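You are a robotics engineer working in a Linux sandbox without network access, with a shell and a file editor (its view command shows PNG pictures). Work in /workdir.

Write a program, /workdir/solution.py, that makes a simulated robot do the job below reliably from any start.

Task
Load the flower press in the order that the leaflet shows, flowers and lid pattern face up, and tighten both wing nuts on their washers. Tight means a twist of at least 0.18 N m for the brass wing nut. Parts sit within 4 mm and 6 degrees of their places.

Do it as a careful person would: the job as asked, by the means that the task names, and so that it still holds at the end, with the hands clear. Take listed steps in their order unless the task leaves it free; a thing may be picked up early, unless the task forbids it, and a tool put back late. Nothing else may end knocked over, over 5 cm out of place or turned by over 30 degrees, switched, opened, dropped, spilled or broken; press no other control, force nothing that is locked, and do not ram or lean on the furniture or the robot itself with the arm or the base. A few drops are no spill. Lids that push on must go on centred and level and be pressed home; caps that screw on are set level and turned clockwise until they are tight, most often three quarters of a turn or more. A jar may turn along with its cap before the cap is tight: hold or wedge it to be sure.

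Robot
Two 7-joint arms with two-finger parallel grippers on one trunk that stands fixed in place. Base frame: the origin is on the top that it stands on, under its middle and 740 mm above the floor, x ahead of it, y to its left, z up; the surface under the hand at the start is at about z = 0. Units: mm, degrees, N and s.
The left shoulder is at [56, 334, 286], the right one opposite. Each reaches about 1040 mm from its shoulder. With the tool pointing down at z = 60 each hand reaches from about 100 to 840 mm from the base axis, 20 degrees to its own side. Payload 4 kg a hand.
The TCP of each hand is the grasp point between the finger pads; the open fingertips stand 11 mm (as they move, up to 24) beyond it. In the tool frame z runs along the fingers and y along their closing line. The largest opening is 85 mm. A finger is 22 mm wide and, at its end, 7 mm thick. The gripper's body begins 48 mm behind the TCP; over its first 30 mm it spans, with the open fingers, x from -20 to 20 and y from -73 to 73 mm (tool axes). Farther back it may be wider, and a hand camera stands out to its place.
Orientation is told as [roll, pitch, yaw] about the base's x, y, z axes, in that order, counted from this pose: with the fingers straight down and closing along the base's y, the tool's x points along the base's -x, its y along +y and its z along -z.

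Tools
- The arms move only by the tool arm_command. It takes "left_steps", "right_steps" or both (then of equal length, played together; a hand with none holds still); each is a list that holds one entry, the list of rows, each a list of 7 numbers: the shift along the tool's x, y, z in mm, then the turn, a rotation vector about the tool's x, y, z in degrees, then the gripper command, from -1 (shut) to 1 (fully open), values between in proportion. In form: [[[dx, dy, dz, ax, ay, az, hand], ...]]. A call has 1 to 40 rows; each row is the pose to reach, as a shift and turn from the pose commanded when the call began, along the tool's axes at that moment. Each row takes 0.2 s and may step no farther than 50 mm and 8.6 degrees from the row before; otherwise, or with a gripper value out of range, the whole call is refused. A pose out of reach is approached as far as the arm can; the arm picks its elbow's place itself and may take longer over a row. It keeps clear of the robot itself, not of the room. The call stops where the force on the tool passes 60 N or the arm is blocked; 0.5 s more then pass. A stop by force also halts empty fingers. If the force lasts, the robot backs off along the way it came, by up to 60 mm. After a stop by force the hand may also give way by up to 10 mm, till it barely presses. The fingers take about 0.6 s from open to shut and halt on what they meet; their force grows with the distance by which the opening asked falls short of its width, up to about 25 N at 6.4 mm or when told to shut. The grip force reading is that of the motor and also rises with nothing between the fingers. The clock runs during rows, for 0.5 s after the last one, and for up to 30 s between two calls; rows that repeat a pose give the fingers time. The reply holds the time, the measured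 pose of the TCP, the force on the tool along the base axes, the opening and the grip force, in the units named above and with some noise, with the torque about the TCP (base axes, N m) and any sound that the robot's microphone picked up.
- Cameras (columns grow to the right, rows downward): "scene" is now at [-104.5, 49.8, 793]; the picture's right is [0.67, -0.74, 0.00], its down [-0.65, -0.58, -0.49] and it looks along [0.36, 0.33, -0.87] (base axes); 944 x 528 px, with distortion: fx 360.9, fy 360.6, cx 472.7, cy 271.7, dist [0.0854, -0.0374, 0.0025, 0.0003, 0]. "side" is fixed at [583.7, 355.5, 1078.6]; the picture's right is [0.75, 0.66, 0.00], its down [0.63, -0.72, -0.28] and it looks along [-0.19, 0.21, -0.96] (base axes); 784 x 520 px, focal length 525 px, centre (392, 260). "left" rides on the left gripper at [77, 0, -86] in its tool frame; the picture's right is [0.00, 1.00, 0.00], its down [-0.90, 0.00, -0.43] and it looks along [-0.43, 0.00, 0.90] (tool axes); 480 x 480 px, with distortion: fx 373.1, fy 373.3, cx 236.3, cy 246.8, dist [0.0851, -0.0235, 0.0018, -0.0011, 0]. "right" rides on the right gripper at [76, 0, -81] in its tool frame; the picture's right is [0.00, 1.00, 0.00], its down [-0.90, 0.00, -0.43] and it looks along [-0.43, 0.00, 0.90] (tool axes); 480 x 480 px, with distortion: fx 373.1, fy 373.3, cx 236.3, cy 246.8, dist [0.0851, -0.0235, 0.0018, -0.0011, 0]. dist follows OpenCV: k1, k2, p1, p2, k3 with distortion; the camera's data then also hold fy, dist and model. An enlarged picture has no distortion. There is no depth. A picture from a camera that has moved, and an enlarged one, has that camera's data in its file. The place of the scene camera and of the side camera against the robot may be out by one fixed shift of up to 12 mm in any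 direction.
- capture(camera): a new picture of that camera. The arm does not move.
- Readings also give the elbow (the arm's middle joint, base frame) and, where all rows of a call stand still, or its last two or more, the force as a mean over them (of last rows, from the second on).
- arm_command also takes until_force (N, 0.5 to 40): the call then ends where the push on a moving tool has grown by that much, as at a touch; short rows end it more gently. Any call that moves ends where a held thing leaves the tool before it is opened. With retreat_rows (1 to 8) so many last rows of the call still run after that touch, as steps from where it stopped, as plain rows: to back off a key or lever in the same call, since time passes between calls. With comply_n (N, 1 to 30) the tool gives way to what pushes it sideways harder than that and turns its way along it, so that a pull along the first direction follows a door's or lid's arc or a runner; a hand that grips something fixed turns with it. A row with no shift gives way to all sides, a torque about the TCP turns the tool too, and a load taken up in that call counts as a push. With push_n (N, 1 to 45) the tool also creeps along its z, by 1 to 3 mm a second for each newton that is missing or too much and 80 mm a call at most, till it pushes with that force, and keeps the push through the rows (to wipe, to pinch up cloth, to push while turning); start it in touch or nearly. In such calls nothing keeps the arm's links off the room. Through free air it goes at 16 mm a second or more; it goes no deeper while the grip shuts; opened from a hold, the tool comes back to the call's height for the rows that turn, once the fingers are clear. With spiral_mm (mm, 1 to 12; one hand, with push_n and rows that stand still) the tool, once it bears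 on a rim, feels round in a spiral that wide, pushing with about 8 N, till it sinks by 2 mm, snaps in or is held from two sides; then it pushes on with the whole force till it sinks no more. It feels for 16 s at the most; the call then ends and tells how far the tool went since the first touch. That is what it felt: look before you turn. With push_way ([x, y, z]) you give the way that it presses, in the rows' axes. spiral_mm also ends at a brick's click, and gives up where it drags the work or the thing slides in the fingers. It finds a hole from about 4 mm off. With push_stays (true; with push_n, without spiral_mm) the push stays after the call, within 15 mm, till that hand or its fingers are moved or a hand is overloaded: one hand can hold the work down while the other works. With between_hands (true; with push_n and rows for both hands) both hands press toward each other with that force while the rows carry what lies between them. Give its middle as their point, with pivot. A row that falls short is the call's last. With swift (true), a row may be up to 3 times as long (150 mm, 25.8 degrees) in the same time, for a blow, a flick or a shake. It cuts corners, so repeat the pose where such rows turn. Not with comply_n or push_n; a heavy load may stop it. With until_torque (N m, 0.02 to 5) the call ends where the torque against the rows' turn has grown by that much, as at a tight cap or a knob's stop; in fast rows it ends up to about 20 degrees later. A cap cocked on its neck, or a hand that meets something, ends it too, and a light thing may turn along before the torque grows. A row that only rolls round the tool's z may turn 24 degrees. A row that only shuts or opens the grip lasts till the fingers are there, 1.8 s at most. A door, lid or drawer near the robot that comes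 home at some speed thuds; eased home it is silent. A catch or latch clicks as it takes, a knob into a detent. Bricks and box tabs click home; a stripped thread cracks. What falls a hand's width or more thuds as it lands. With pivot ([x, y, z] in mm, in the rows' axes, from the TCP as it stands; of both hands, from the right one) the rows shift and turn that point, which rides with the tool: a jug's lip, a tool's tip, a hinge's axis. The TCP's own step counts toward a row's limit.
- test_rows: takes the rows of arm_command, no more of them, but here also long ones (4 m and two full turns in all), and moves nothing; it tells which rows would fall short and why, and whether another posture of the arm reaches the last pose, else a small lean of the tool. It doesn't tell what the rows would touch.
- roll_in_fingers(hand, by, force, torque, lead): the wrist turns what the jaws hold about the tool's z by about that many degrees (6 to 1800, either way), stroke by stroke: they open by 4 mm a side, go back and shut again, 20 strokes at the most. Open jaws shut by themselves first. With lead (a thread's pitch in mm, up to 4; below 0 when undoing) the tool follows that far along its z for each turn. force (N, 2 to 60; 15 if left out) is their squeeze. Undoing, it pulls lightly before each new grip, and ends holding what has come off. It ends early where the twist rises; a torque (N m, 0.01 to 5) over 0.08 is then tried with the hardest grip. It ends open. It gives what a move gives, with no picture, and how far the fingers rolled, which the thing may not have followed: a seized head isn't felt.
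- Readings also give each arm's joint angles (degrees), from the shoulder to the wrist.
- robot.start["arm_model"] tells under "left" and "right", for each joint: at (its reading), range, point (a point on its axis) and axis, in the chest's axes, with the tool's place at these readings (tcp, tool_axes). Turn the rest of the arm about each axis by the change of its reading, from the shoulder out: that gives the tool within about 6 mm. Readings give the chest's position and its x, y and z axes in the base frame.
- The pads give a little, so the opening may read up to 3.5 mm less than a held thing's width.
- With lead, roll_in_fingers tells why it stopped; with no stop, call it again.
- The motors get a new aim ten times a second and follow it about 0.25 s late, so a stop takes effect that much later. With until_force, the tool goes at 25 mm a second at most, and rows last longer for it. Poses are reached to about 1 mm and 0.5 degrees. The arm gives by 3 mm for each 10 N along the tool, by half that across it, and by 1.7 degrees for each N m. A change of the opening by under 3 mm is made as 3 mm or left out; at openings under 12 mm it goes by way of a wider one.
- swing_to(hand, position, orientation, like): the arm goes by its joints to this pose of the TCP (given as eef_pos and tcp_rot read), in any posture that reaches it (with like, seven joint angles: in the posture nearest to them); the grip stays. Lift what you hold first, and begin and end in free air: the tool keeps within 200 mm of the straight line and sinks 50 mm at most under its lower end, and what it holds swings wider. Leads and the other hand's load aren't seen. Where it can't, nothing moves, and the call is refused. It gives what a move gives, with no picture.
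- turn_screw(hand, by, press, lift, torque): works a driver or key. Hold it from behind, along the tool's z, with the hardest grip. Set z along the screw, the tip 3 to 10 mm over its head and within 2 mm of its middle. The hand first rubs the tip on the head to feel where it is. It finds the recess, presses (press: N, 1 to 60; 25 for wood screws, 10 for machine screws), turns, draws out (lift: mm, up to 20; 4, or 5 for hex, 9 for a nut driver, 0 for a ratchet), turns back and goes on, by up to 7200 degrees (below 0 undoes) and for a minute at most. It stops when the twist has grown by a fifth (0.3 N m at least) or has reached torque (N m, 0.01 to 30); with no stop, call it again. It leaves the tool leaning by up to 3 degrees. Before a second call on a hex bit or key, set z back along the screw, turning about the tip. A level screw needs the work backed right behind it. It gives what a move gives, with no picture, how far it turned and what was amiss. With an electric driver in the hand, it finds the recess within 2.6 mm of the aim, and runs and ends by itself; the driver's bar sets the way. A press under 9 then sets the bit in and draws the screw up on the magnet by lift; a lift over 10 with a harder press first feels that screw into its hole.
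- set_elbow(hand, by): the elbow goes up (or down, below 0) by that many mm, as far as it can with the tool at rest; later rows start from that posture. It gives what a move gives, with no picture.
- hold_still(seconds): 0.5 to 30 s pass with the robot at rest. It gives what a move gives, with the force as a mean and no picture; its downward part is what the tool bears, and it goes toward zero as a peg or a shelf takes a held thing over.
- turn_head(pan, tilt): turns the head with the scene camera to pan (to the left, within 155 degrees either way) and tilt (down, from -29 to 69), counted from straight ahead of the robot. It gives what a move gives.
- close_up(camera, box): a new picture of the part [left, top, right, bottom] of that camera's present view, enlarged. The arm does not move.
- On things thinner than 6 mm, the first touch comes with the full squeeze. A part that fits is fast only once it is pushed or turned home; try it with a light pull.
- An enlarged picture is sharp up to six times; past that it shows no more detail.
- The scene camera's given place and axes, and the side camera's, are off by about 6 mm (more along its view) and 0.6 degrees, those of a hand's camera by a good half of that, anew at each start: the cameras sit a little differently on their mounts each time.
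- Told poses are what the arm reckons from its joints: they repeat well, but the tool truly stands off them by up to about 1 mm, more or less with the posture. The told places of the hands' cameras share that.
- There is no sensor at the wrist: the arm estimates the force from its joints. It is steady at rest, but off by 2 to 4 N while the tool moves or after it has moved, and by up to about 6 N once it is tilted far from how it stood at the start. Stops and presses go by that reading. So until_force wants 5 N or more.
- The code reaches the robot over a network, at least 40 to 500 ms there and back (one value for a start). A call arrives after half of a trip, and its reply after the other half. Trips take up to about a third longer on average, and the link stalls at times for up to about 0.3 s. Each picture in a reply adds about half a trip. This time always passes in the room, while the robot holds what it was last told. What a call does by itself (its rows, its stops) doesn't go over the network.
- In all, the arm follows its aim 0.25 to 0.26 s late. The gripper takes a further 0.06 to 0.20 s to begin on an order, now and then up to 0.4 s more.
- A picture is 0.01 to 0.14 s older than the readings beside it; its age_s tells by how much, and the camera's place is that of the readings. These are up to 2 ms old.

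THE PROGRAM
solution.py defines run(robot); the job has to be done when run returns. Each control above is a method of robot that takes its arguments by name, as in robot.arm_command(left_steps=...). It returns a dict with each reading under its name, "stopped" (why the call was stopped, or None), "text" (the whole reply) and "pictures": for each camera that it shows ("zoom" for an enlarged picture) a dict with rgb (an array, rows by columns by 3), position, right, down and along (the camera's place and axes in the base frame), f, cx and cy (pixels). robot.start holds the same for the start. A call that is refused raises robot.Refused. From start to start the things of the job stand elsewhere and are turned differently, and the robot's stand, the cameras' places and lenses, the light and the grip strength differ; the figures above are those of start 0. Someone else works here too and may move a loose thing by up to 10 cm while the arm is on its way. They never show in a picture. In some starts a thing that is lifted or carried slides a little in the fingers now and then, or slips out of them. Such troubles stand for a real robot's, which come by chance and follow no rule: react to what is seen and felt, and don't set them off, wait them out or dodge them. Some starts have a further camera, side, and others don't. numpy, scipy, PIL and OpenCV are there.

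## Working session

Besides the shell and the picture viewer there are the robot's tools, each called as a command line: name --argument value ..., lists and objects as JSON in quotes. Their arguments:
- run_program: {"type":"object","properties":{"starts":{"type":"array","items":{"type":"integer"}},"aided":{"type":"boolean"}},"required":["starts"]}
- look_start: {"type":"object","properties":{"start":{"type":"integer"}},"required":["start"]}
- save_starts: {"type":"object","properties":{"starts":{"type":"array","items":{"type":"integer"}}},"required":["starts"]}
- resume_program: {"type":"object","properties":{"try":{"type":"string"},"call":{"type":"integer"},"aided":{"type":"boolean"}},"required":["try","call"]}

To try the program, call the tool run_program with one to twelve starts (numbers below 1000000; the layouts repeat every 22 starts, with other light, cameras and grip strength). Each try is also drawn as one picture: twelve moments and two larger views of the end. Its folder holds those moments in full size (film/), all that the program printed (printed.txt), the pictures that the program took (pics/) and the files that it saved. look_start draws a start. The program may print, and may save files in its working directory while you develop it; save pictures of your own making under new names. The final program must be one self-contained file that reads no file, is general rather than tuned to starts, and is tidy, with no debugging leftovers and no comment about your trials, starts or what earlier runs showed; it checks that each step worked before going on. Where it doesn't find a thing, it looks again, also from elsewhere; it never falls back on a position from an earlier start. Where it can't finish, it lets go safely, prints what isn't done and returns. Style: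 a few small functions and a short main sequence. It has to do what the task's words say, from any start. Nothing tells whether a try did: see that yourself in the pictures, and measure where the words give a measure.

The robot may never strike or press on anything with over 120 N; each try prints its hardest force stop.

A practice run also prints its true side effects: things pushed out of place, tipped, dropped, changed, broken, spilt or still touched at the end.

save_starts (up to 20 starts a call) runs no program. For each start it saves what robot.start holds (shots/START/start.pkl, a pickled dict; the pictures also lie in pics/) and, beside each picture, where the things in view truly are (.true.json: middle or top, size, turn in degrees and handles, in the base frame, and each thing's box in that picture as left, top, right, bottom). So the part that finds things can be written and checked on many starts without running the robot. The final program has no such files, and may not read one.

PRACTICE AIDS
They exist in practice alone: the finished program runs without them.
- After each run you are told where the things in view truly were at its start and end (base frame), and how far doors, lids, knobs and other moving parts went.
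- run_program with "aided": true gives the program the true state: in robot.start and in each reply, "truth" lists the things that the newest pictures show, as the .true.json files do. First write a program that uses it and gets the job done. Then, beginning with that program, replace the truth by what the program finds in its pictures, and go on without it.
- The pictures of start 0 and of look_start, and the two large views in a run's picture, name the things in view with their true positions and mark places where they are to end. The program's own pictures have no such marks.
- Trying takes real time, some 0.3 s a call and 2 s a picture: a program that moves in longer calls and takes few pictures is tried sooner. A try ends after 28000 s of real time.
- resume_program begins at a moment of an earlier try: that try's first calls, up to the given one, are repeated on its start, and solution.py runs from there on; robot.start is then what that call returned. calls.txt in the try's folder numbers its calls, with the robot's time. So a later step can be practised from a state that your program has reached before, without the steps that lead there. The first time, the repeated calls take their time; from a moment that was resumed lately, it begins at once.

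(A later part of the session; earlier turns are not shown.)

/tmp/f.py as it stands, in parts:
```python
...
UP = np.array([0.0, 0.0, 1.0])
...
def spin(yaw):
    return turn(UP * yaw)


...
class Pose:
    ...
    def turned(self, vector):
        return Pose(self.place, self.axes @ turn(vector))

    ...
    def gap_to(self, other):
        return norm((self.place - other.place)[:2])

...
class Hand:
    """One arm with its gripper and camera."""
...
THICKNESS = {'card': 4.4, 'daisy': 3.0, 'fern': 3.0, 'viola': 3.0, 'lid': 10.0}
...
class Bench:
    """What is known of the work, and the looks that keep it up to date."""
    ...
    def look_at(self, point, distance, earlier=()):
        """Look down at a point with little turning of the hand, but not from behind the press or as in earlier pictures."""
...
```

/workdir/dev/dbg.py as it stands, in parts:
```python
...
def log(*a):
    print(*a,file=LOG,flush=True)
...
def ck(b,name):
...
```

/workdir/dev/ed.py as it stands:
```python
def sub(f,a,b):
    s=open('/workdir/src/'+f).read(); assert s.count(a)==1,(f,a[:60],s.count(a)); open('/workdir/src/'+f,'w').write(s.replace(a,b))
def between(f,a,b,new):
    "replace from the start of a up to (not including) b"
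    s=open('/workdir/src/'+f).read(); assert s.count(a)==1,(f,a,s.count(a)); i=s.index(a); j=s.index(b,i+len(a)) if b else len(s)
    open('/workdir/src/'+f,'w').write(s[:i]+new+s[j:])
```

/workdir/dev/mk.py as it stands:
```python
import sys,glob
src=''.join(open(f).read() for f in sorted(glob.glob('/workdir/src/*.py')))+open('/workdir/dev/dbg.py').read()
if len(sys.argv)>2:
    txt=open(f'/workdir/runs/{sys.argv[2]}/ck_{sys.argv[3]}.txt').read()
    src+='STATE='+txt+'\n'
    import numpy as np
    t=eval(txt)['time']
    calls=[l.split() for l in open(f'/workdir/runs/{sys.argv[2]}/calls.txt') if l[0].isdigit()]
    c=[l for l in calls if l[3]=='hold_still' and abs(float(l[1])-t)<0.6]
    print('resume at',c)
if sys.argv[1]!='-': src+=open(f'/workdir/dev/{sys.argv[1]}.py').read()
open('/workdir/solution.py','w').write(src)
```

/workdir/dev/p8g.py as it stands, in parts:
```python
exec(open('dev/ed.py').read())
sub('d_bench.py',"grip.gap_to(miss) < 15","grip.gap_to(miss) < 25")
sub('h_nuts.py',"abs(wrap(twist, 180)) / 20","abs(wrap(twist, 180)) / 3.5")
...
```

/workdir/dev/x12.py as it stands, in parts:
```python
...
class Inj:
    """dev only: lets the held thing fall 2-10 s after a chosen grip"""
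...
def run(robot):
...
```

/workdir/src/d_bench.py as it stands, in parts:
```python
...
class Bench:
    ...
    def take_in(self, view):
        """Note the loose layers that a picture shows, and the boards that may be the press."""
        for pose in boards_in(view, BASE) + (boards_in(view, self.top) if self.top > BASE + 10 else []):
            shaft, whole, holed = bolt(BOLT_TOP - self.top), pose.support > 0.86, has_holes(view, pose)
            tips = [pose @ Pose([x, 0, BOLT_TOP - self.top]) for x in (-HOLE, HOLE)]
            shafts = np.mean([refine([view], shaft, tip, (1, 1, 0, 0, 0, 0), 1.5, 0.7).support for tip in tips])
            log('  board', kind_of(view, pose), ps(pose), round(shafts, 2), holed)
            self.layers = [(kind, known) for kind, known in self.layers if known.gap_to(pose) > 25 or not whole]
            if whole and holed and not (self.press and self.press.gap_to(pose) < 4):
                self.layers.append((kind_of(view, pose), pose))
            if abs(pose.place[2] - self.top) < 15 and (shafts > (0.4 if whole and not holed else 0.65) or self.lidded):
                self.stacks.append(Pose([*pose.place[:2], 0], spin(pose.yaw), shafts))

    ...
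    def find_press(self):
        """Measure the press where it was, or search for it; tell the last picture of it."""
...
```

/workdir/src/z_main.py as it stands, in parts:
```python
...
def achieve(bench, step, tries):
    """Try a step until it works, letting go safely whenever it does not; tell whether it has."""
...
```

```bash
cd /workdir && python - <<'E'
exec(open('dev/ed.py').read())
sub('d_bench.py',"""            if abs(pose.place[2] - self.top) < 15 and (shafts > (0.4 if whole and not holed else 0.65) or self.lidded):
""","""            likely = whole and not holed or self.press and self.press.gap_to(pose) < 130
            if abs(pose.place[2] - self.top) < 15 and (shafts > (0.35 if likely else 0.65) or self.lidded):
""")
E
cat > dev/x19.py <<'E'
_rng=np.random.default_rng(5)
_is_on_top=is_on_top
def is_on_top(bench,kind):
    true=bench.press
    a=_rng.uniform(0,360); d=_rng.uniform(35,100); y=_rng.uniform(12,35)*_rng.choice([-1,1])
    ok=_is_on_top(bench,kind)
    if not ok: return ok
    true=bench.press; top=bench.top; bench.top+=THICKNESS[kind]
    bench.press=true.turned(UP*y)+spin(a)[:,0]*d
    t=bench.hand.reply['time']
    try:
        bench.find_press(); r='found'
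    except Trouble as e: r='LOST'
    print(kind,r,round(bench.hand.reply['time']-t),'s off',round(bench.press.gap_to(true),1))
    log('MOVED',kind,r,round(bench.hand.reply['time']-t),round(bench.press.gap_to(true),1))
    bench.press,bench.top=true,top
    return ok
_steps=steps_of_job
def steps_of_job(bench): return _steps(bench)[:9]
E
python dev/mk.py x19
```

```text
(no output)
```

run_program --starts '[71,80,78,9]'

```text
start 71: the program ran to its end; ended at 709 s after 371 calls; force stops 0; side effects: none; picture: runs/061_start71/film.png
truly, at the start (base frame, mm): flower press base middle [420.0, 508.0, 33.0], turned -180.0 degrees; corrugated card layer middle [617.0, 671.0, 14.0], turned -176.0 degrees; blue daisy blotter middle [201.0, 498.0, 14.0], turned -178.0 degrees; corrugated card layer middle [198.0, 581.0, 14.0], turned -178.0 degrees; cream fern blotter middle [624.0, 589.0, 14.0], turned -176.0 degrees; corrugated card layer middle [630.0, 506.0, 14.0], turned -176.0 degrees; pink viola blotter middle [195.0, 664.0, 14.0], turned -178.0 degrees; corrugated card layer middle [204.0, 415.0, 14.0], turned -178.0 degrees; wooden press lid middle [636.0, 423.0, 17.0], turned -176.0 degrees; steel washer middle [431.0, 384.0, 16.0], turned 179.0 degrees; steel washer middle [381.0, 385.0, 16.0], turned 179.0 degrees; brass wing nut middle [473.0, 619.0, 6.0], turned 143.0 degrees; brass wing nut middle [355.0, 448.0, 6.0], turned 60.0 degrees; flower press leaflet middle [466.0, 204.0, 133.0], turned -170.0 degrees; white tray middle [580.0, -35.0, 12.0], turned 0.0 degrees; pressing block middle [290.0, -200.0, 18.0], turned 20.0 degrees
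truly, at the end (base frame, mm): flower press base middle [420.0, 508.0, 33.0], turned -180.0 degrees; corrugated card layer middle [421.0, 509.0, 25.0], turned -180.0 degrees; blue daisy blotter middle [420.0, 508.0, 21.0], turned -180.0 degrees; corrugated card layer middle [420.0, 509.0, 33.0], turned -180.0 degrees; cream fern blotter middle [420.0, 509.0, 29.0], turned 1.0 degrees; corrugated card layer middle [419.0, 508.0, 18.0], turned -180.0 degrees; pink viola blotter middle [421.0, 509.0, 36.0], turned -179.0 degrees; corrugated card layer middle [420.0, 508.0, 40.0], turned -180.0 degrees; wooden press lid middle [420.0, 508.0, 47.0], turned 180.0 degrees; steel washer middle [432.0, 383.0, 16.0], turned 175.0 degrees; steel washer middle [381.0, 385.0, 16.0], turned 179.0 degrees; brass wing nut middle [473.0, 619.0, 6.0], turned 143.0 degrees; brass wing nut middle [355.0, 448.0, 6.0], turned 60.0 degrees; flower press leaflet middle [466.0, 204.0, 133.0], turned -170.0 degrees; hardware block middle [406.0, 385.0, 8.0], turned 179.0 degrees; ribbed drying rack middle [627.0, 548.0, 6.0], turned -176.0 degrees
truly, parts that move: pink mailer left inner wall turns from 90 (shut) to 0 (open) degrees: 0 at the start, 0 to 0 on the way, 0 at the end
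card found 16 s off 0.3
daisy found 15 s off 0.4
card found 20 s off 0.2
Trying again: the part has slipped out of the fingers.
fern found 17 s off 0.4
card found 18 s off 0.2
viola found 17 s off 0.3
card found 17 s off 0.1
lid found 15 s off 0.6
The press is loaded and both wing nuts are tight.

start 80: the program ran to its end; ended at 459 s after 355 calls; force stops 0; side effects: none; picture: runs/061_start80/film.png
truly, at the start (base frame, mm): flower press base middle [423.0, 484.0, 33.0], turned -179.0 degrees; corrugated card layer middle [618.0, 652.0, 14.0], turned -180.0 degrees; blue daisy blotter middle [224.0, 488.0, 14.0], turned 176.0 degrees; corrugated card layer middle [230.0, 571.0, 14.0], turned 176.0 degrees; cream fern blotter middle [618.0, 569.0, 14.0], turned -180.0 degrees; corrugated card layer middle [618.0, 486.0, 14.0], turned -180.0 degrees; pink viola blotter middle [237.0, 654.0, 14.0], turned 176.0 degrees; corrugated card layer middle [218.0, 405.0, 14.0], turned 176.0 degrees; wooden press lid middle [619.0, 403.0, 17.0], turned -180.0 degrees; steel washer middle [445.0, 402.0, 16.0], turned -180.0 degrees; steel washer middle [395.0, 402.0, 16.0], turned -180.0 degrees; brass wing nut middle [488.0, 594.0, 6.0], turned 0.0 degrees; brass wing nut middle [401.0, 596.0, 6.0], turned 95.0 degrees; flower press leaflet middle [361.0, 210.0, 133.0], turned -168.0 degrees; white tray middle [580.0, -35.0, 12.0], turned 0.0 degrees; hardware block middle [420.0, 402.0, 8.0], turned -180.0 degrees
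truly, at the end (base frame, mm): flower press base middle [423.0, 484.0, 33.0], turned -179.0 degrees; corrugated card layer middle [423.0, 484.0, 25.0], turned -179.0 degrees; blue daisy blotter middle [424.0, 483.0, 21.0], turned -178.0 degrees; corrugated card layer middle [423.0, 484.0, 33.0], turned -179.0 degrees; cream fern blotter middle [423.0, 484.0, 29.0], turned -179.0 degrees; corrugated card layer middle [423.0, 484.0, 18.0], turned -179.0 degrees; pink viola blotter middle [423.0, 484.0, 36.0], turned 1.0 degrees; corrugated card layer middle [424.0, 484.0, 40.0], turned -179.0 degrees; wooden press lid middle [424.0, 484.0, 47.0], turned -179.0 degrees; steel washer middle [445.0, 402.0, 16.0], turned -180.0 degrees; steel washer middle [395.0, 402.0, 16.0], turned -180.0 degrees; brass wing nut middle [488.0, 594.0, 6.0], turned 0.0 degrees; brass wing nut middle [401.0, 596.0, 6.0], turned 95.0 degrees; hardware block middle [420.0, 402.0, 8.0], turned -180.0 degrees; flower press leaflet middle [361.0, 210.0, 133.0], turned -168.0 degrees; ribbed drying rack middle [618.0, 528.0, 6.0], turned -180.0 degrees
truly, parts that move: pink mailer left inner wall turns from 90 (shut) to 0 (open) degrees: 0 at the start, 0 to 0 on the way, 0 at the end
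card found 11 s off 0.3
daisy found 11 s off 0.4
card found 17 s off 0.2
fern found 12 s off 0.3
card found 13 s off 0.1
viola found 12 s off 0.2
card found 13 s off 0.1
lid found 12 s off 0.4
The press is loaded and both wing nuts are tight.

start 78: the program ran to its end; ended at 569 s after 343 calls; force stops 0; side effects: none; picture: runs/061_start78/film.png
truly, at the start (base frame, mm): flower press base middle [412.0, 608.0, 33.0], turned -82.0 degrees; corrugated card layer middle [637.0, 659.0, 14.0], turned 180.0 degrees; blue daisy blotter middle [216.0, 500.0, 14.0], turned 180.0 degrees; corrugated card layer middle [217.0, 583.0, 14.0], turned 180.0 degrees; cream fern blotter middle [637.0, 576.0, 14.0], turned 180.0 degrees; corrugated card layer middle [636.0, 493.0, 14.0], turned 180.0 degrees; pink viola blotter middle [217.0, 666.0, 14.0], turned 180.0 degrees; corrugated card layer middle [216.0, 417.0, 14.0], turned 180.0 degrees; wooden press lid middle [636.0, 410.0, 17.0], turned 180.0 degrees; steel washer middle [453.0, 395.0, 16.0], turned -178.0 degrees; steel washer middle [403.0, 393.0, 16.0], turned -178.0 degrees; brass wing nut middle [357.0, 458.0, 6.0], turned 0.0 degrees; brass wing nut middle [442.0, 466.0, 6.0], turned -162.0 degrees; flower press leaflet middle [356.0, 212.0, 133.0], turned 177.0 degrees; ribbed drying rack middle [217.0, 541.0, 6.0], turned 180.0 degrees; white tray middle [580.0, -35.0, 12.0], turned 0.0 degrees
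truly, at the end (base frame, mm): flower press base middle [412.0, 608.0, 33.0], turned -82.0 degrees; corrugated card layer middle [412.0, 608.0, 25.0], turned 98.0 degrees; blue daisy blotter middle [413.0, 608.0, 21.0], turned -83.0 degrees; corrugated card layer middle [411.0, 608.0, 33.0], turned -82.0 degrees; cream fern blotter middle [412.0, 608.0, 29.0], turned -83.0 degrees; corrugated card layer middle [412.0, 607.0, 18.0], turned -82.0 degrees; pink viola blotter middle [413.0, 608.0, 36.0], turned -82.0 degrees; corrugated card layer middle [412.0, 608.0, 40.0], turned -82.0 degrees; wooden press lid middle [412.0, 608.0, 47.0], turned 98.0 degrees; steel washer middle [453.0, 395.0, 16.0], turned -178.0 degrees; steel washer middle [403.0, 393.0, 16.0], turned -178.0 degrees; brass wing nut middle [357.0, 458.0, 6.0], turned 0.0 degrees; brass wing nut middle [442.0, 466.0, 6.0], turned -162.0 degrees; flower press leaflet middle [356.0, 212.0, 133.0], turned 177.0 degrees; ribbed drying rack middle [217.0, 541.0, 6.0], turned 180.0 degrees; hardware block middle [428.0, 394.0, 8.0], turned -178.0 degrees
truly, parts that move: pink mailer left inner wall turns from 90 (shut) to 0 (open) degrees: 0 at the start, 0 to 0 on the way, 0 at the end
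card found 14 s off 0.1
daisy found 13 s off 0.5
card found 15 s off 0.6
fern found 17 s off 0.5
card found 15 s off 0.3
viola found 15 s off 0.1
card found 15 s off 0.1
lid found 16 s off 0.5
The press is loaded and both wing nuts are tight.

start 9: the program ran to its end; ended at 607 s after 372 calls; force stops 0; side effects: none; picture: runs/061_start9/film.png
truly, at the start (base frame, mm): flower press base middle [585.0, -569.0, 33.0], turned 52.0 degrees; corrugated card layer middle [709.0, -804.0, 14.0], turned 92.0 degrees; blue daisy blotter middle [536.0, -344.0, 14.0], turned 89.0 degrees; corrugated card layer middle [619.0, -345.0, 14.0], turned 89.0 degrees; cream fern blotter middle [626.0, -807.0, 14.0], turned 92.0 degrees; corrugated card layer middle [543.0, -810.0, 14.0], turned 92.0 degrees; pink viola blotter middle [702.0, -346.0, 14.0], turned 89.0 degrees; corrugated card layer middle [453.0, -342.0, 14.0], turned 89.0 degrees; wooden press lid middle [460.0, -813.0, 17.0], turned 92.0 degrees; steel washer middle [452.0, -597.0, 16.0], turned 95.0 degrees; steel washer middle [447.0, -547.0, 16.0], turned 95.0 degrees; brass wing nut middle [456.0, -644.0, 17.0], turned 95.0 degrees; brass wing nut middle [762.0, -382.0, 6.0], turned 18.0 degrees; pink mailer left lid wing middle [452.0, -26.0, 2.0], turned to 0.0 degrees (shut 90.0, open 0.0); pink mailer left back ear middle [536.0, -33.0, 2.0], turned to 0.0 degrees (shut 90.0, open 0.0); pink mailer lid middle [452.0, 80.0, 2.0], turned to -0.0 degrees (shut 90.0, open 0.0)
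truly, at the end (base frame, mm): flower press base middle [585.0, -569.0, 33.0], turned 52.0 degrees; corrugated card layer middle [585.0, -570.0, 18.0], turned -128.0 degrees; blue daisy blotter middle [585.0, -569.0, 21.0], turned 52.0 degrees; corrugated card layer middle [585.0, -570.0, 25.0], turned -129.0 degrees; cream fern blotter middle [584.0, -569.0, 29.0], turned 51.0 degrees; corrugated card layer middle [585.0, -569.0, 40.0], turned -128.0 degrees; pink viola blotter middle [585.0, -570.0, 36.0], turned 52.0 degrees; corrugated card layer middle [585.0, -569.0, 33.0], turned 52.0 degrees; wooden press lid middle [584.0, -570.0, 47.0], turned -129.0 degrees; steel washer middle [452.0, -597.0, 16.0], turned 95.0 degrees; steel washer middle [447.0, -547.0, 16.0], turned 95.0 degrees; brass wing nut middle [456.0, -644.0, 17.0], turned 95.0 degrees; brass wing nut middle [762.0, -382.0, 6.0], turned 18.0 degrees; hardware block middle [450.0, -572.0, 8.0], turned 95.0 degrees; pink mailer left lid wing middle [452.0, -26.0, 2.0], turned to 0.0 degrees (shut 90.0, open 0.0); pink mailer left back ear middle [536.0, -33.0, 2.0], turned to 0.0 degrees (shut 90.0, open 0.0)
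truly, parts that move: pink mailer left lid wing turns from 90 (shut) to 0 (open) degrees: 0 at the start, 0 to 0 on the way, 0 at the end; pink mailer left back ear turns from 90 (shut) to 0 (open) degrees: 0 at the start, 0 to 0 on the way, 0 at the end; pink mailer lid turns from 90 (shut) to 0 (open) degrees: -0 at the start, -0 to -0 on the way, -0 at the end; pink mailer left inner wall turns from 90 (shut) to 0 (open) degrees: 0 at the start, 0 to 0 on the way, 0 at the end
card found 13 s off 0.0
daisy found 13 s off 0.2
Trying again: the part has slipped out of the fingers.
card found 15 s off 0.1
fern found 15 s off 0.3
card found 13 s off 0.2
viola found 14 s off 0.3
card found 13 s off 0.1
lid found 13 s off 0.9
The press is loaded and both wing nuts are tight.
```

```bash
cd /workdir; cat dev/x11.py; echo ------; cat dev/x12.py; echo -----; cat dev/inj.py
```

```text
import zlib
class Inj:
    """dev only: lets the held thing fall at a random row of the carry"""
    def __init__(s,robot):
        s.r=robot; s.count=None; s.rng=np.random.default_rng(zlib.crc32(robot.start['pictures']['scene']['rgb'].tobytes())+SEED)
    def __getattr__(s,k): return getattr(s.r,k)
    def arm_command(s,**kw):
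        key=[k for k in kw if k.endswith('_steps')][0]; rows=kw[key][0]; side=key.split('_')[0]
        if s.count is not None and s.bench.holds() and len(rows)>3 and 'until_force' not in kw:
            if s.count<len(rows)-2:
                k=s.count; s.count=None; g=rows[0][6]; op=min((s.bench.hand.gap+22)/42.5-1,1)
                rows=rows[:k]+[r[:6]+[op] for r in rows[k:k+2]]
                s.r.arm_command(**{key:[rows]})
                s.r.hold_still(seconds=0.5)
                rep=dict(s.r.arm_command(**{key:[[[0,0,0,0,0,0,g]]]}))
                rep['stopped']='injected: the held thing left the tool'
                log('INJECT',k,rep[side+'_eef_pos'])
                return rep
            s.count-=len(rows)-2
        return s.r.arm_command(**kw)
SEED=0

def run(robot):
    robot=Inj(robot)
    side = 'left' if robot.start['pictures']['scene']['along'][1] > 0 else 'right'
    bench = robot.bench = Bench(Hand(robot, side))
    steps = steps_of_job(bench)
    while steps:
        n=steps[0][0]; R=robot.rng
        robot.count=None
        if 'washer' in n: break
        if 'layer' in n: robot.count=int(R.integers(4,22))
        if not achieve(bench, *steps[0][1:]): break
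        log('DONE', steps[0][0], bench.hand.reply['time'])
        steps.pop(0)
        ck(bench, f'left{len(steps)}')
    robot.count=None
    bench.look_at(bench.press.place,380)
------
import zlib
class Inj:
    """dev only: lets the held thing fall 2-10 s after a chosen grip"""
    def __init__(s,robot):
        s.r=robot; s.plan=[]; s.due=None; s.was=False; s.rng=np.random.default_rng(zlib.crc32(robot.start['pictures']['scene']['rgb'].tobytes())+SEED)
    def __getattr__(s,k): return getattr(s.r,k)
    def arm_command(s,**kw):
        key=[k for k in kw if k.endswith('_steps')][0]; rows=kw[key][0]; side=key.split('_')[0]
        holds=bool(s.bench.holds()); now=s.bench.hand.reply['time']
        if holds and not s.was: s.due=now+s.rng.uniform(1.5,10) if s.plan and s.plan.pop(0) else None
        s.was=holds
        if holds and s.due and len(rows)>1 and 'until_force' not in kw and now+1+0.2*len(rows)>s.due:
            k=int(np.clip((s.due-now-1)/0.2,0,len(rows)-2)); s.due=None; g=rows[0][6]; op=min((s.bench.hand.gap+22)/42.5-1,1)
            hold=[[0]*6+[op]]*2 if k==0 else [r[:6]+[op] for r in rows[k:k+2]]
            s.r.arm_command(**{key:[rows[:k]+hold]})
            s.r.hold_still(seconds=0.5)
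            rep=dict(s.r.arm_command(**{key:[[[0,0,0,0,0,0,g]]]}))
            rep['stopped']='injected: the held thing left the tool'
            log('INJECT',k,rep[side+'_eef_pos'])
            return rep
        return s.r.arm_command(**kw)
SEED=5

def run(robot):
    robot=Inj(robot)
    side = 'left' if robot.start['pictures']['scene']['along'][1] > 0 else 'right'
    bench = robot.bench = Bench(Hand(robot, side))
    steps = steps_of_job(bench)
    while steps:
        n=steps[0][0]; R=robot.rng
        robot.plan=[1] if 'washer' in n else [0]*int(R.integers(0,3))+[1] if 'set on' in n else []
        if n=='tighten the second wing nut': break
        if achieve(bench, *steps[0][1:]): log('DONE', steps[0][0], bench.hand.reply['time'])
        else:
            log('FAILED', n); print('FAILED',n)
            if 'washer' not in n: break
        steps.pop(0)
        ck(bench, f'left{len(steps)}')
    bench.look_at(bench.press.place,380)
-----
import zlib
class Inj:
    """dev only: lets the held thing fall at a random row of the carry"""
    def __init__(s,robot):
        s.r=robot; s.count=None; s.rng=np.random.default_rng(zlib.crc32(robot.start['pictures']['scene']['rgb'].tobytes())+SEED)
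    def __getattr__(s,k): return getattr(s.r,k)
    def arm_command(s,**kw):
        key=[k for k in kw if k.endswith('_steps')][0]; rows=kw[key][0]; side=key.split('_')[0]
        if s.count is not None and s.bench.holds() and len(rows)>3 and 'until_force' not in kw:
            if s.count<len(rows)-2:
                k=s.count; s.count=None; g=rows[0][6]; op=min((s.bench.hand.gap+22)/42.5-1,1)
                rows=rows[:k]+[r[:6]+[op] for r in rows[k:k+2]]
                s.r.arm_command(**{key:[rows]})
                s.r.hold_still(seconds=0.5)
                rep=dict(s.r.arm_command(**{key:[[[0,0,0,0,0,0,g]]]}))
                rep['stopped']='injected: the held thing left the tool'
                log('INJECT',k,rep[side+'_eef_pos'])
                return rep
            s.count-=len(rows)-2
        return s.r.arm_command(**kw)
SEED=0
```

```bash
cd /workdir && python - <<'E'
s=open('dev/x12.py').read()
s=s.replace("s.rng.uniform(1.5,10)","s.rng.uniform(1.5,s.span)").replace("SEED=5","SEED=11")
s=s[:s.index('def run(robot)')]+'''def run(robot):
    robot=Inj(robot)
    side = 'left' if robot.start['pictures']['scene']['along'][1] > 0 else 'right'
    bench = robot.bench = Bench(Hand(robot, side))
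    steps = steps_of_job(bench)
    while steps:
        n=steps[0][0]; R=robot.rng
        robot.span=19 if 'layer' in n else 10
        robot.plan=[R.random()<.65] if 'layer' in n else [R.random()<.5] if 'washer' in n else [0]*int(R.integers(0,3))+[R.random()<.5] if 'set on' in n else []
        if n=='tighten the second wing nut': break
        if achieve(bench, *steps[0][1:]): log('DONE', steps[0][0], bench.hand.reply['time'])
        else:
            log('FAILED', n); print('FAILED',n); break
        steps.pop(0)
        ck(bench, f'left{len(steps)}')
    bench.look_at(bench.press.place,380)
'''
open('dev/x20.py','w').write(s)
E
python dev/mk.py x20
```

```text
(no output)
```

run_program --starts '[1,2,11,12,17,21,38,81]'

```text
start 1: the program ran to its end; ended at 1524 s after 797 calls; force stops 0; side effects: none; picture: runs/062_start1/film.png
truly, at the start (base frame, mm): flower press base middle [450.0, 607.0, 33.0], turned -128.0 degrees; corrugated card layer middle [638.0, 655.0, 14.0], turned -177.0 degrees; blue daisy blotter middle [216.0, 499.0, 14.0], turned 178.0 degrees; corrugated card layer middle [219.0, 582.0, 14.0], turned 178.0 degrees; cream fern blotter middle [641.0, 572.0, 14.0], turned -177.0 degrees; corrugated card layer middle [645.0, 489.0, 14.0], turned -177.0 degrees; pink viola blotter middle [221.0, 665.0, 14.0], turned 178.0 degrees; corrugated card layer middle [213.0, 416.0, 14.0], turned 178.0 degrees; wooden press lid middle [649.0, 406.0, 17.0], turned -177.0 degrees; steel washer middle [456.0, 409.0, 16.0], turned -174.0 degrees; steel washer middle [406.0, 404.0, 16.0], turned -174.0 degrees; brass wing nut middle [341.0, 537.0, 6.0], turned -7.0 degrees; brass wing nut middle [408.0, 474.0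, 6.0], turned 55.0 degrees; flower press leaflet middle [447.0, 243.0, 133.0], turned -177.0 degrees; white tray middle [580.0, -35.0, 12.0], turned 0.0 degrees; pressing block middle [290.0, -200.0, 18.0], turned 20.0 degrees
truly, at the end (base frame, mm): flower press base middle [434.0, 620.0, 33.0], turned -144.0 degrees; corrugated card layer middle [435.0, 620.0, 25.0], turned -144.0 degrees; blue daisy blotter middle [434.0, 620.0, 22.0], turned 37.0 degrees; corrugated card layer middle [434.0, 621.0, 33.0], turned -143.0 degrees; cream fern blotter middle [434.0, 619.0, 29.0], turned -143.0 degrees; corrugated card layer middle [434.0, 620.0, 18.0], turned -144.0 degrees; pink viola blotter middle [434.0, 621.0, 37.0], turned 36.0 degrees; corrugated card layer middle [434.0, 619.0, 41.0], turned -144.0 degrees; wooden press lid middle [434.0, 620.0, 48.0], turned -144.0 degrees; steel washer middle [493.0, 663.0, 54.0], turned -177.0 degrees; steel washer middle [375.0, 576.0, 54.0], turned -175.0 degrees; brass wing nut middle [376.0, 577.0, 64.0], turned 55.0 degrees; brass wing nut middle [493.0, 664.0, 70.0], turned -86.0 degrees; flower press leaflet middle [447.0, 243.0, 133.0], turned -177.0 degrees; white tray middle [580.0, -35.0, 12.0], turned 0.0 degrees; pressing block middle [290.0, -200.0, 18.0], turned 20.0 degrees
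truly, parts that move: pink mailer left inner wall turns from 90 (shut) to 0 (open) degrees: 0 at the start, 0 to 0 on the way, 0 at the end; pink mailer left wall top turns from 90 (shut) to 0 (open) degrees: 0 at the start, 0 to 0 on the way, 0 at the end
Trying again: the part has slipped out of the fingers.
Trying again: the part has slipped out of the fingers.
Trying again: the part has slipped out of the fingers.
Trying again: the part has slipped out of the fingers.
Trying again: the part has slipped out of the fingers.
Trying again: the part has slipped out of the fingers.
Trying again: the part has slipped out of the fingers.
Trying again: the part has slipped out of the fingers.
A wing nut is tight at 0.36 N m.

start 2: the program ran to its end; ended at 1599 s after 905 calls; force stops 0; side effects: none; picture: runs/062_start2/film.png
truly, at the start (base frame, mm): flower press base middle [419.0, 581.0, 33.0], turned -179.0 degrees; corrugated card layer middle [651.0, 648.0, 14.0], turned -177.0 degrees; blue daisy blotter middle [169.0, 498.0, 14.0], turned 179.0 degrees; corrugated card layer middle [170.0, 581.0, 14.0], turned 179.0 degrees; cream fern blotter middle [655.0, 565.0, 14.0], turned -177.0 degrees; corrugated card layer middle [660.0, 482.0, 14.0], turned -177.0 degrees; pink viola blotter middle [172.0, 664.0, 14.0], turned 179.0 degrees; corrugated card layer middle [168.0, 415.0, 14.0], turned 179.0 degrees; wooden press lid middle [664.0, 399.0, 17.0], turned -177.0 degrees; steel washer middle [452.0, 388.0, 16.0], turned 179.0 degrees; steel washer middle [402.0, 388.0, 16.0], turned 179.0 degrees; brass wing nut middle [443.0, 655.0, 6.0], turned 61.0 degrees; brass wing nut middle [377.0, 474.0, 6.0], turned -173.0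 degrees; flower press leaflet middle [523.0, 221.0, 133.0], turned -176.0 degrees; white tray middle [580.0, -35.0, 12.0], turned 0.0 degrees; pink mailer left front ear middle [-117.0, 654.0, 2.0], turned to -0.0 degrees (shut 90.0, open 0.0)
truly, at the end (base frame, mm): flower press base middle [415.0, 583.0, 33.0], turned -179.0 degrees; corrugated card layer middle [416.0, 584.0, 25.0], turned -179.0 degrees; blue daisy blotter middle [416.0, 584.0, 22.0], turned -179.0 degrees; corrugated card layer middle [416.0, 583.0, 33.0], turned -179.0 degrees; cream fern blotter middle [415.0, 583.0, 29.0], turned -179.0 degrees; corrugated card layer middle [415.0, 584.0, 18.0], turned 1.0 degrees; pink viola blotter middle [416.0, 583.0, 37.0], turned 1.0 degrees; corrugated card layer middle [415.0, 583.0, 41.0], turned 1.0 degrees; wooden press lid middle [416.0, 583.0, 48.0], turned -179.0 degrees; steel washer middle [342.0, 582.0, 54.0], turned -179.0 degrees; steel washer middle [488.0, 585.0, 54.0], turned 118.0 degrees; brass wing nut middle [342.0, 582.0, 64.0], turned -145.0 degrees; brass wing nut middle [488.0, 585.0, 70.0], turned -91.0 degrees; flower press leaflet middle [523.0, 221.0, 133.0], turned -176.0 degrees; white tray middle [580.0, -35.0, 12.0], turned 0.0 degrees; pressing block middle [290.0, -200.0, 18.0], turned 20.0 degrees
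truly, parts that move: pink mailer left front ear turns from 90 (shut) to 0 (open) degrees: -0 at the start, -0 to -0 on the way, -0 at the end; pink mailer left inner wall turns from 90 (shut) to 0 (open) degrees: 0 at the start, 0 to 0 on the way, 0 at the end; pink mailer left wall top turns from 90 (shut) to 0 (open) degrees: 0 at the start, 0 to 0 on the way, 0 at the end
Trying again: the part has slipped out of the fingers.
Trying again: the bolts have not come through the layer.
Trying again: the part has slipped out of the fingers.
Trying again: the part has slipped out of the fingers.
Trying again: the part has slipped out of the fingers.
Trying again: the part has slipped out of the fingers.
Trying again: the part has slipped out of the fingers.
Trying again: the part has slipped out of the fingers.
Trying again: the part has slipped out of the fingers.
A wing nut is tight at 0.37 N m.

start 11: the program ran to its end; ended at 1778 s after 957 calls; force stops 0; side effects: none; picture: runs/062_start11/film.png
truly, at the start (base frame, mm): flower press base middle [500.0, 537.0, 33.0], turned 86.0 degrees; corrugated card layer middle [641.0, 658.0, 14.0], turned -176.0 degrees; blue daisy blotter middle [202.0, 497.0, 14.0], turned -177.0 degrees; corrugated card layer middle [198.0, 580.0, 14.0], turned -177.0 degrees; cream fern blotter middle [647.0, 576.0, 14.0], turned -176.0 degrees; corrugated card layer middle [653.0, 493.0, 14.0], turned -176.0 degrees; pink viola blotter middle [194.0, 662.0, 14.0], turned -177.0 degrees; corrugated card layer middle [207.0, 414.0, 14.0], turned -177.0 degrees; wooden press lid middle [659.0, 410.0, 17.0], turned -176.0 degrees; steel washer middle [448.0, 397.0, 16.0], turned -179.0 degrees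; steel washer middle [398.0, 397.0, 16.0], turned -179.0 degrees; brass wing nut middle [407.0, 463.0, 6.0], turned -128.0 degrees; brass wing nut middle [358.0, 660.0, 6.0], turned -89.0 degrees; flower press leaflet middle [430.0, 250.0, 133.0], turned 179.0 degrees; ribbed drying rack middle [200.0, 538.0, 6.0], turned -177.0 degrees; white tray middle [580.0, -35.0, 12.0], turned 0.0 degrees
truly, at the end (base frame, mm): flower press base middle [543.0, 547.0, 33.0], turned 90.0 degrees; corrugated card layer middle [543.0, 546.0, 25.0], turned 91.0 degrees; blue daisy blotter middle [543.0, 547.0, 22.0], turned 91.0 degrees; corrugated card layer middle [543.0, 546.0, 33.0], turned -90.0 degrees; cream fern blotter middle [543.0, 547.0, 29.0], turned -89.0 degrees; corrugated card layer middle [544.0, 548.0, 18.0], turned -89.0 degrees; pink viola blotter middle [543.0, 547.0, 37.0], turned 91.0 degrees; corrugated card layer middle [543.0, 547.0, 41.0], turned -90.0 degrees; wooden press lid middle [543.0, 547.0, 48.0], turned -90.0 degrees; steel washer middle [544.0, 474.0, 54.0], turned 172.0 degrees; steel washer middle [542.0, 619.0, 54.0], turned 173.0 degrees; brass wing nut middle [543.0, 474.0, 64.0], turned 80.0 degrees; brass wing nut middle [542.0, 620.0, 70.0], turned -23.0 degrees; ribbed drying rack middle [660.0, 536.0, 6.0], turned -180.0 degrees; flower press leaflet middle [430.0, 250.0, 133.0], turned 179.0 degrees; hardware block middle [424.0, 389.0, 8.0], turned 176.0 degrees
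truly, parts that move: pink mailer left inner wall turns from 90 (shut) to 0 (open) degrees: 0 at the start, 0 to 0 on the way, 0 at the end; pink mailer left wall top turns from 90 (shut) to 0 (open) degrees: 0 at the start, 0 to 0 on the way, 0 at the end
Trying again: the part has slipped out of the fingers.
Trying again: the card layer is not where it was.
Trying again: the fern layer does not lie on a rack.
Trying again: the part has slipped out of the fingers.
Trying again: the part has slipped out of the fingers.
Trying again: the part has slipped out of the fingers.
Trying again: the part has slipped out of the fingers.
Trying again: the part has slipped out of the fingers.
Trying again: the nut is not where it was.
Trying again: the part has slipped out of the fingers.
A wing nut is tight at 0.43 N m.
Trying again: the part has slipped out of the fingers.

start 12: the program ran to its end; ended at 1398 s after 803 calls; force stops 0; side effects: none; picture: runs/062_start12/film.png
truly, at the start (base frame, mm): flower press base middle [412.0, 608.0, 33.0], turned -82.0 degrees; corrugated card layer middle [637.0, 659.0, 14.0], turned 180.0 degrees; blue daisy blotter middle [216.0, 500.0, 14.0], turned 180.0 degrees; corrugated card layer middle [217.0, 583.0, 14.0], turned 180.0 degrees; cream fern blotter middle [637.0, 576.0, 14.0], turned 180.0 degrees; corrugated card layer middle [636.0, 493.0, 14.0], turned 180.0 degrees; pink viola blotter middle [217.0, 666.0, 14.0], turned 180.0 degrees; corrugated card layer middle [216.0, 417.0, 14.0], turned 180.0 degrees; wooden press lid middle [636.0, 410.0, 17.0], turned 180.0 degrees; steel washer middle [453.0, 395.0, 16.0], turned -178.0 degrees; steel washer middle [403.0, 393.0, 16.0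], turned -178.0 degrees; brass wing nut middle [357.0, 458.0, 6.0], turned 0.0 degrees; brass wing nut middle [442.0, 466.0, 6.0], turned -162.0 degrees; flower press leaflet middle [356.0, 212.0, 133.0], turned 177.0 degrees; hardware block middle [428.0, 394.0, 8.0], turned -178.0 degrees; ribbed drying rack middle [637.0, 535.0, 6.0], turned 180.0 degrees
truly, at the end (base frame, mm): flower press base middle [370.0, 615.0, 33.0], turned -112.0 degrees; corrugated card layer middle [370.0, 615.0, 25.0], turned -112.0 degrees; blue daisy blotter middle [370.0, 615.0, 22.0], turned -112.0 degrees; corrugated card layer middle [370.0, 615.0, 33.0], turned -112.0 degrees; cream fern blotter middle [370.0, 615.0, 29.0], turned -112.0 degrees; corrugated card layer middle [369.0, 615.0, 18.0], turned 68.0 degrees; pink viola blotter middle [370.0, 615.0, 37.0], turned -112.0 degrees; corrugated card layer middle [370.0, 615.0, 41.0], turned -112.0 degrees; wooden press lid middle [370.0, 615.0, 48.0], turned -112.0 degrees; steel washer middle [397.0, 682.0, 54.0], turned 131.0 degrees; steel washer middle [343.0, 547.0, 54.0], turned 153.0 degrees; brass wing nut middle [397.0, 682.0, 70.0], turned -84.0 degrees; brass wing nut middle [342.0, 547.0, 64.0], turned 50.0 degrees; flower press leaflet middle [356.0, 212.0, 133.0], turned 177.0 degrees; ribbed drying rack middle [217.0, 541.0, 6.0], turned 180.0 degrees; hardware block middle [428.0, 394.0, 8.0], turned -178.0 degrees
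truly, parts that move: pink mailer left inner wall turns from 90 (shut) to 0 (open) degrees: 0 at the start, 0 to 0 on the way, 0 at the end; pink mailer left wall top turns from 90 (shut) to 0 (open) degrees: 0 at the start, 0 to 0 on the way, 0 at the end
Trying again: the part has slipped out of the fingers.
Trying again: the part has slipped out of the fingers.
Trying again: the part has slipped out of the fingers.
Trying again: the part has slipped out of the fingers.
A wing nut is tight at 0.39 N m.

start 17: the program ran to its end; ended at 1263 s after 775 calls; force stops 0; side effects: none; picture: runs/062_start17/film.png
truly, at the start (base frame, mm): flower press base middle [445.0, 499.0, 33.0], turned -158.0 degrees; corrugated card layer middle [649.0, 657.0, 14.0], turned -177.0 degrees; blue daisy blotter middle [195.0, 502.0, 14.0], turned -177.0 degrees; corrugated card layer middle [191.0, 585.0, 14.0], turned -177.0 degrees; cream fern blotter middle [654.0, 574.0, 14.0], turned -177.0 degrees; corrugated card layer middle [659.0, 491.0, 14.0], turned -177.0 degrees; pink viola blotter middle [187.0, 668.0, 14.0], turned -177.0 degrees; corrugated card layer middle [198.0, 419.0, 14.0], turned -177.0 degrees; wooden press lid middle [663.0, 408.0, 17.0], turned -177.0 degrees; steel washer middle [445.0, 402.0, 16.0], turned -180.0 degrees; steel washer middle [395.0, 402.0, 16.0], turned -180.0 degrees; brass wing nut middle [449.0, 594.0, 6.0], turned 101.0 degrees; brass wing nut middle [507.0, 628.0, 6.0], turned -73.0 degrees; flower press leaflet middle [458.0, 246.0, 133.0], turned -177.0 degrees; hardware block middle [420.0, 402.0, 8.0], turned -180.0 degrees; ribbed drying rack middle [193.0, 543.0, 6.0], turned -177.0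 degrees
truly, at the end (base frame, mm): flower press base middle [444.0, 498.0, 33.0], turned -159.0 degrees; corrugated card layer middle [445.0, 497.0, 25.0], turned 21.0 degrees; blue daisy blotter middle [445.0, 498.0, 22.0], turned -159.0 degrees; corrugated card layer middle [444.0, 497.0, 33.0], turned -159.0 degrees; cream fern blotter middle [444.0, 498.0, 29.0], turned -159.0 degrees; corrugated card layer middle [444.0, 498.0, 18.0], turned -160.0 degrees; pink viola blotter middle [445.0, 498.0, 37.0], turned 20.0 degrees; corrugated card layer middle [445.0, 497.0, 41.0], turned 21.0 degrees; wooden press lid middle [445.0, 498.0, 48.0], turned -159.0 degrees; steel washer middle [513.0, 523.0, 54.0], turned -180.0 degrees; steel washer middle [376.0, 471.0, 54.0], turned 179.0 degrees; brass wing nut middle [376.0, 472.0, 64.0], turned -163.0 degrees; brass wing nut middle [512.0, 523.0, 70.0], turned -90.0 degrees; hardware block middle [420.0, 402.0, 8.0], turned -180.0 degrees; flower press leaflet middle [458.0, 246.0, 133.0], turned -177.0 degrees; ribbed drying rack middle [656.0, 532.0, 6.0], turned -177.0 degrees
truly, parts that move: pink mailer left inner wall turns from 90 (shut) to 0 (open) degrees: 0 at the start, 0 to 0 on the way, 0 at the end; pink mailer left wall top turns from 90 (shut) to 0 (open) degrees: 0 at the start, 0 to 0 on the way, 0 at the end
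Trying again: the part has slipped out of the fingers.
Trying again: the part has slipped out of the fingers.
Trying again: the part has slipped out of the fingers.
Trying again: the part has slipped out of the fingers.
A wing nut is tight at 0.41 N m.
Trying again: the part has slipped out of the fingers.

start 21: the program ran to its end; ended at 1543 s after 871 calls; force stops 0; side effects: none; picture: runs/062_start21/film.png
truly, at the start (base frame, mm): flower press base middle [417.0, 620.0, 33.0], turned 15.0 degrees; corrugated card layer middle [635.0, 677.0, 14.0], turned 179.0 degrees; blue daisy blotter middle [196.0, 493.0, 14.0], turned -178.0 degrees; corrugated card layer middle [192.0, 576.0, 14.0], turned -178.0 degrees; cream fern blotter middle [634.0, 594.0, 14.0], turned 179.0 degrees; corrugated card layer middle [634.0, 511.0, 14.0], turned 179.0 degrees; pink viola blotter middle [189.0, 659.0, 14.0], turned -178.0 degrees; corrugated card layer middle [199.0, 410.0, 14.0], turned -178.0 degrees; wooden press lid middle [633.0, 428.0, 17.0], turned 179.0 degrees; steel washer middle [439.0, 389.0, 16.0], turned 174.0 degrees; steel washer middle [390.0, 394.0, 16.0], turned 174.0 degrees; brass wing nut middle [492.0, 515.0, 6.0], turned -116.0 degrees; brass wing nut middle [341.0, 541.0, 6.0], turned -160.0 degrees; flower press leaflet middle [456.0, 219.0, 133.0], turned 173.0 degrees; ribbed drying rack middle [194.0, 535.0, 6.0], turned -178.0 degrees; white tray middle [580.0, -35.0, 12.0], turned 0.0 degrees
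truly, at the end (base frame, mm): flower press base middle [401.0, 586.0, 33.0], turned 1.0 degrees; corrugated card layer middle [401.0, 585.0, 25.0], turned 1.0 degrees; blue daisy blotter middle [401.0, 586.0, 22.0], turned -179.0 degrees; corrugated card layer middle [401.0, 587.0, 33.0], turned -179.0 degrees; cream fern blotter middle [401.0, 586.0, 29.0], turned 1.0 degrees; corrugated card layer middle [402.0, 586.0, 18.0], turned 1.0 degrees; pink viola blotter middle [400.0, 586.0, 37.0], turned 1.0 degrees; corrugated card layer middle [401.0, 586.0, 41.0], turned -179.0 degrees; wooden press lid middle [401.0, 587.0, 48.0], turned -179.0 degrees; steel washer middle [474.0, 586.0, 54.0], turned 169.0 degrees; steel washer middle [328.0, 584.0, 54.0], turned 171.0 degrees; brass wing nut middle [474.0, 587.0, 70.0], turned -91.0 degrees; brass wing nut middle [328.0, 585.0, 64.0], turned -141.0 degrees; flower press leaflet middle [455.0, 205.0, 133.0], turned 172.0 degrees; ribbed drying rack middle [194.0, 535.0, 6.0], turned -178.0 degrees; hardware block middle [414.0, 392.0, 8.0], turned 174.0 degrees
truly, parts that move: pink mailer left inner wall turns from 90 (shut) to 0 (open) degrees: 0 at the start, 0 to 0 on the way, 0 at the end; pink mailer left wall top turns from 90 (shut) to 0 (open) degrees: 0 at the start, 0 to 0 on the way, 0 at the end
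Trying again: the part has slipped out of the fingers.
Trying again: the part has slipped out of the fingers.
Trying again: the part has slipped out of the fingers.
Trying again: the part has slipped out of the fingers.
Trying again: the arm was stopped on its way.
Trying again: the part has slipped out of the fingers.
Trying again: the part has slipped out of the fingers.
Trying again: the part has slipped out of the fingers.
Trying again: the fingers closed on nothing.
A wing nut is tight at 0.39 N m.

start 38: the program ran to its end; ended at 1601 s after 1036 calls; force stops 0; side effects: none; picture: runs/062_start38/film.png
truly, at the start (base frame, mm): flower press base middle [569.0, -561.0, 33.0], turned 79.0 degrees; corrugated card layer middle [711.0, -767.0, 14.0], turned 91.0 degrees; blue daisy blotter middle [538.0, -336.0, 14.0], turned 81.0 degrees; corrugated card layer middle [620.0, -350.0, 14.0], turned 81.0 degrees; cream fern blotter middle [628.0, -769.0, 14.0], turned 91.0 degrees; corrugated card layer middle [545.0, -772.0, 14.0], turned 91.0 degrees; pink viola blotter middle [702.0, -363.0, 14.0], turned 81.0 degrees; corrugated card layer middle [456.0, -323.0, 14.0], turned 81.0 degrees; wooden press lid middle [462.0, -774.0, 17.0], turned 91.0 degrees; steel washer middle [441.0, -573.0, 16.0], turned 88.0 degrees; steel washer middle [443.0, -523.0, 16.0], turned 88.0 degrees; brass wing nut middle [670.0, -513.0, 6.0], turned 55.0 degrees; brass wing nut middle [498.0, -651.0, 6.0], turned 90.0 degrees; pink mailer left lid wing middle [452.0, -26.0, 2.0], turned to 0.0 degrees (shut 90.0, open 0.0); ribbed drying rack middle [579.0, -343.0, 6.0], turned 81.0 degrees; pink mailer left back ear middle [536.0, -33.0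, 2.0], turned to 0.0 degrees (shut 90.0, open 0.0)
truly, at the end (base frame, mm): flower press base middle [591.0, -568.0, 33.0], turned 59.0 degrees; corrugated card layer middle [592.0, -567.0, 41.0], turned 58.0 degrees; blue daisy blotter middle [591.0, -567.0, 22.0], turned 59.0 degrees; corrugated card layer middle [591.0, -568.0, 18.0], turned 58.0 degrees; cream fern blotter middle [591.0, -568.0, 29.0], turned -122.0 degrees; corrugated card layer middle [591.0, -567.0, 25.0], turned 59.0 degrees; pink viola blotter middle [592.0, -567.0, 37.0], turned 58.0 degrees; corrugated card layer middle [591.0, -568.0, 33.0], turned 59.0 degrees; wooden press lid middle [592.0, -568.0, 48.0], turned -121.0 degrees; steel washer middle [554.0, -630.0, 54.0], turned 68.0 degrees; steel washer middle [629.0, -505.0, 54.0], turned 68.0 degrees; brass wing nut middle [629.0, -506.0, 70.0], turned 176.0 degrees; brass wing nut middle [553.0, -631.0, 64.0], turned -100.0 degrees; pink mailer left lid wing middle [452.0, -26.0, 2.0], turned to 0.0 degrees (shut 90.0, open 0.0); pink mailer left back ear middle [536.0, -33.0, 2.0], turned to 0.0 degrees (shut 90.0, open 0.0); wax melt box middle [480.0, -165.0, 9.0], turned 174.0 degrees
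truly, parts that move: pink mailer left lid wing turns from 90 (shut) to 0 (open) degrees: 0 at the start, 0 to 0 on the way, 0 at the end; pink mailer left back ear turns from 90 (shut) to 0 (open) degrees: 0 at the start, 0 to 0 on the way, 0 at the end; pink mailer left inner wall turns from 90 (shut) to 0 (open) degrees: 0 at the start, 0 to 0 on the way, 0 at the end
Trying again: the part has slipped out of the fingers.
Trying again: the part has slipped out of the fingers.
Trying again: the part has slipped out of the fingers.
Trying again: the part has slipped out of the fingers.
Trying again: the bolts have not come through the layer.
Trying again: the bolts have not come through the layer.
Trying again: the bolts have not come through the layer.
Trying again: the bolts have not come through the layer.
Trying again: the bolts have not come through the layer.
Trying again: the part has slipped out of the fingers.
Trying again: the part has slipped out of the fingers.
Trying again: the part has slipped out of the fingers.
Trying again: the part has slipped out of the fingers.
A wing nut is tight at 0.30 N m.

start 81: the program ran to its end; ended at 2095 s after 1176 calls; force stops 0; side effects: none; picture: runs/062_start81/film.png
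truly, at the start (base frame, mm): flower press base middle [610.0, -615.0, 33.0], turned -3.0 degrees; corrugated card layer middle [708.0, -764.0, 14.0], turned 97.0 degrees; blue daisy blotter middle [538.0, -328.0, 14.0], turned 91.0 degrees; corrugated card layer middle [621.0, -327.0, 14.0], turned 91.0 degrees; cream fern blotter middle [626.0, -774.0, 14.0], turned 97.0 degrees; corrugated card layer middle [543.0, -783.0, 14.0], turned 97.0 degrees; pink viola blotter middle [704.0, -326.0, 14.0], turned 91.0 degrees; corrugated card layer middle [455.0, -329.0, 14.0], turned 91.0 degrees; wooden press lid middle [461.0, -793.0, 17.0], turned 97.0 degrees; steel washer middle [426.0, -588.0, 16.0], turned 69.0 degrees; steel washer middle [443.0, -541.0, 16.0], turned 69.0 degrees; brass wing nut middle [677.0, -532.0, 6.0], turned -134.0 degrees; brass wing nut middle [574.0, -520.0, 6.0], turned -143.0 degrees; mailer leaflet middle [219.0, 70.0, 133.0], turned 90.0 degrees; pink mailer left lid wing middle [452.0, -26.0, 2.0], turned to 0.0 degrees (shut 90.0, open 0.0); pink mailer tuck flap middle [372.0, 80.0, 2.0], turned to -0.0 degrees (shut 90.0, open 0.0)
truly, at the end (base frame, mm): flower press base middle [549.0, -496.0, 33.0], turned -53.0 degrees; corrugated card layer middle [548.0, -497.0, 33.0], turned 127.0 degrees; blue daisy blotter middle [549.0, -497.0, 22.0], turned -53.0 degrees; corrugated card layer middle [549.0, -497.0, 25.0], turned -53.0 degrees; cream fern blotter middle [548.0, -497.0, 29.0], turned 127.0 degrees; corrugated card layer middle [550.0, -497.0, 18.0], turned -53.0 degrees; pink viola blotter middle [548.0, -497.0, 37.0], turned -53.0 degrees; corrugated card layer middle [549.0, -497.0, 41.0], turned -53.0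 degrees; wooden press lid middle [548.0, -497.0, 48.0], turned 127.0 degrees; steel washer middle [504.0, -438.0, 54.0], turned 19.0 degrees; steel washer middle [593.0, -554.0, 54.0], turned 21.0 degrees; brass wing nut middle [581.0, -614.0, 6.0], turned 52.0 degrees; brass wing nut middle [593.0, -555.0, 64.0], turned 42.0 degrees; mailer leaflet middle [219.0, 70.0, 133.0], turned 90.0 degrees; pink mailer left lid wing middle [452.0, -26.0, 2.0], turned to 0.0 degrees (shut 90.0, open 0.0); pink mailer tuck flap middle [372.0, 80.0, 2.0], turned to -0.0 degrees (shut 90.0, open 0.0)
truly, parts that move: pink mailer left lid wing turns from 90 (shut) to 0 (open) degrees: 0 at the start, 0 to 0 on the way, 0 at the end; pink mailer tuck flap turns from 90 (shut) to 0 (open) degrees: -0 at the start, -0 to -0 on the way, -0 at the end; pink mailer left inner wall turns from 90 (shut) to 0 (open) degrees: 0 at the start, 0 to 0 on the way, 0 at the end
Trying again: the part has slipped out of the fingers.
Trying again: the part has slipped out of the fingers.
Trying again: the part has slipped out of the fingers.
Trying again: the part has slipped out of the fingers.
Trying again: the bolts have not come through the layer.
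Trying again: the part has slipped out of the fingers.
Trying again: the part has slipped out of the fingers.
Trying again: the part has slipped out of the fingers.
A wing nut is tight at 0.38 N m.
Trying again: the fingers met something beside the part.
Trying again: the nut does not lie as it did.
Trying again: the nut does not lie as it did.
Trying again: the fingers met something beside the part.
Trying again: the nut is not where it was.
Trying again: the part sits badly in the fingers.
Trying again: the fingers closed on nothing.
Trying again: the fingers met something beside the part.
Trying again: the fingers met something beside the part.
Trying again: the nut is not where it was.
Trying again: the fingers met something beside the part.
Trying again: the fingers met something beside the part.
FAILED set on the second wing nut
```

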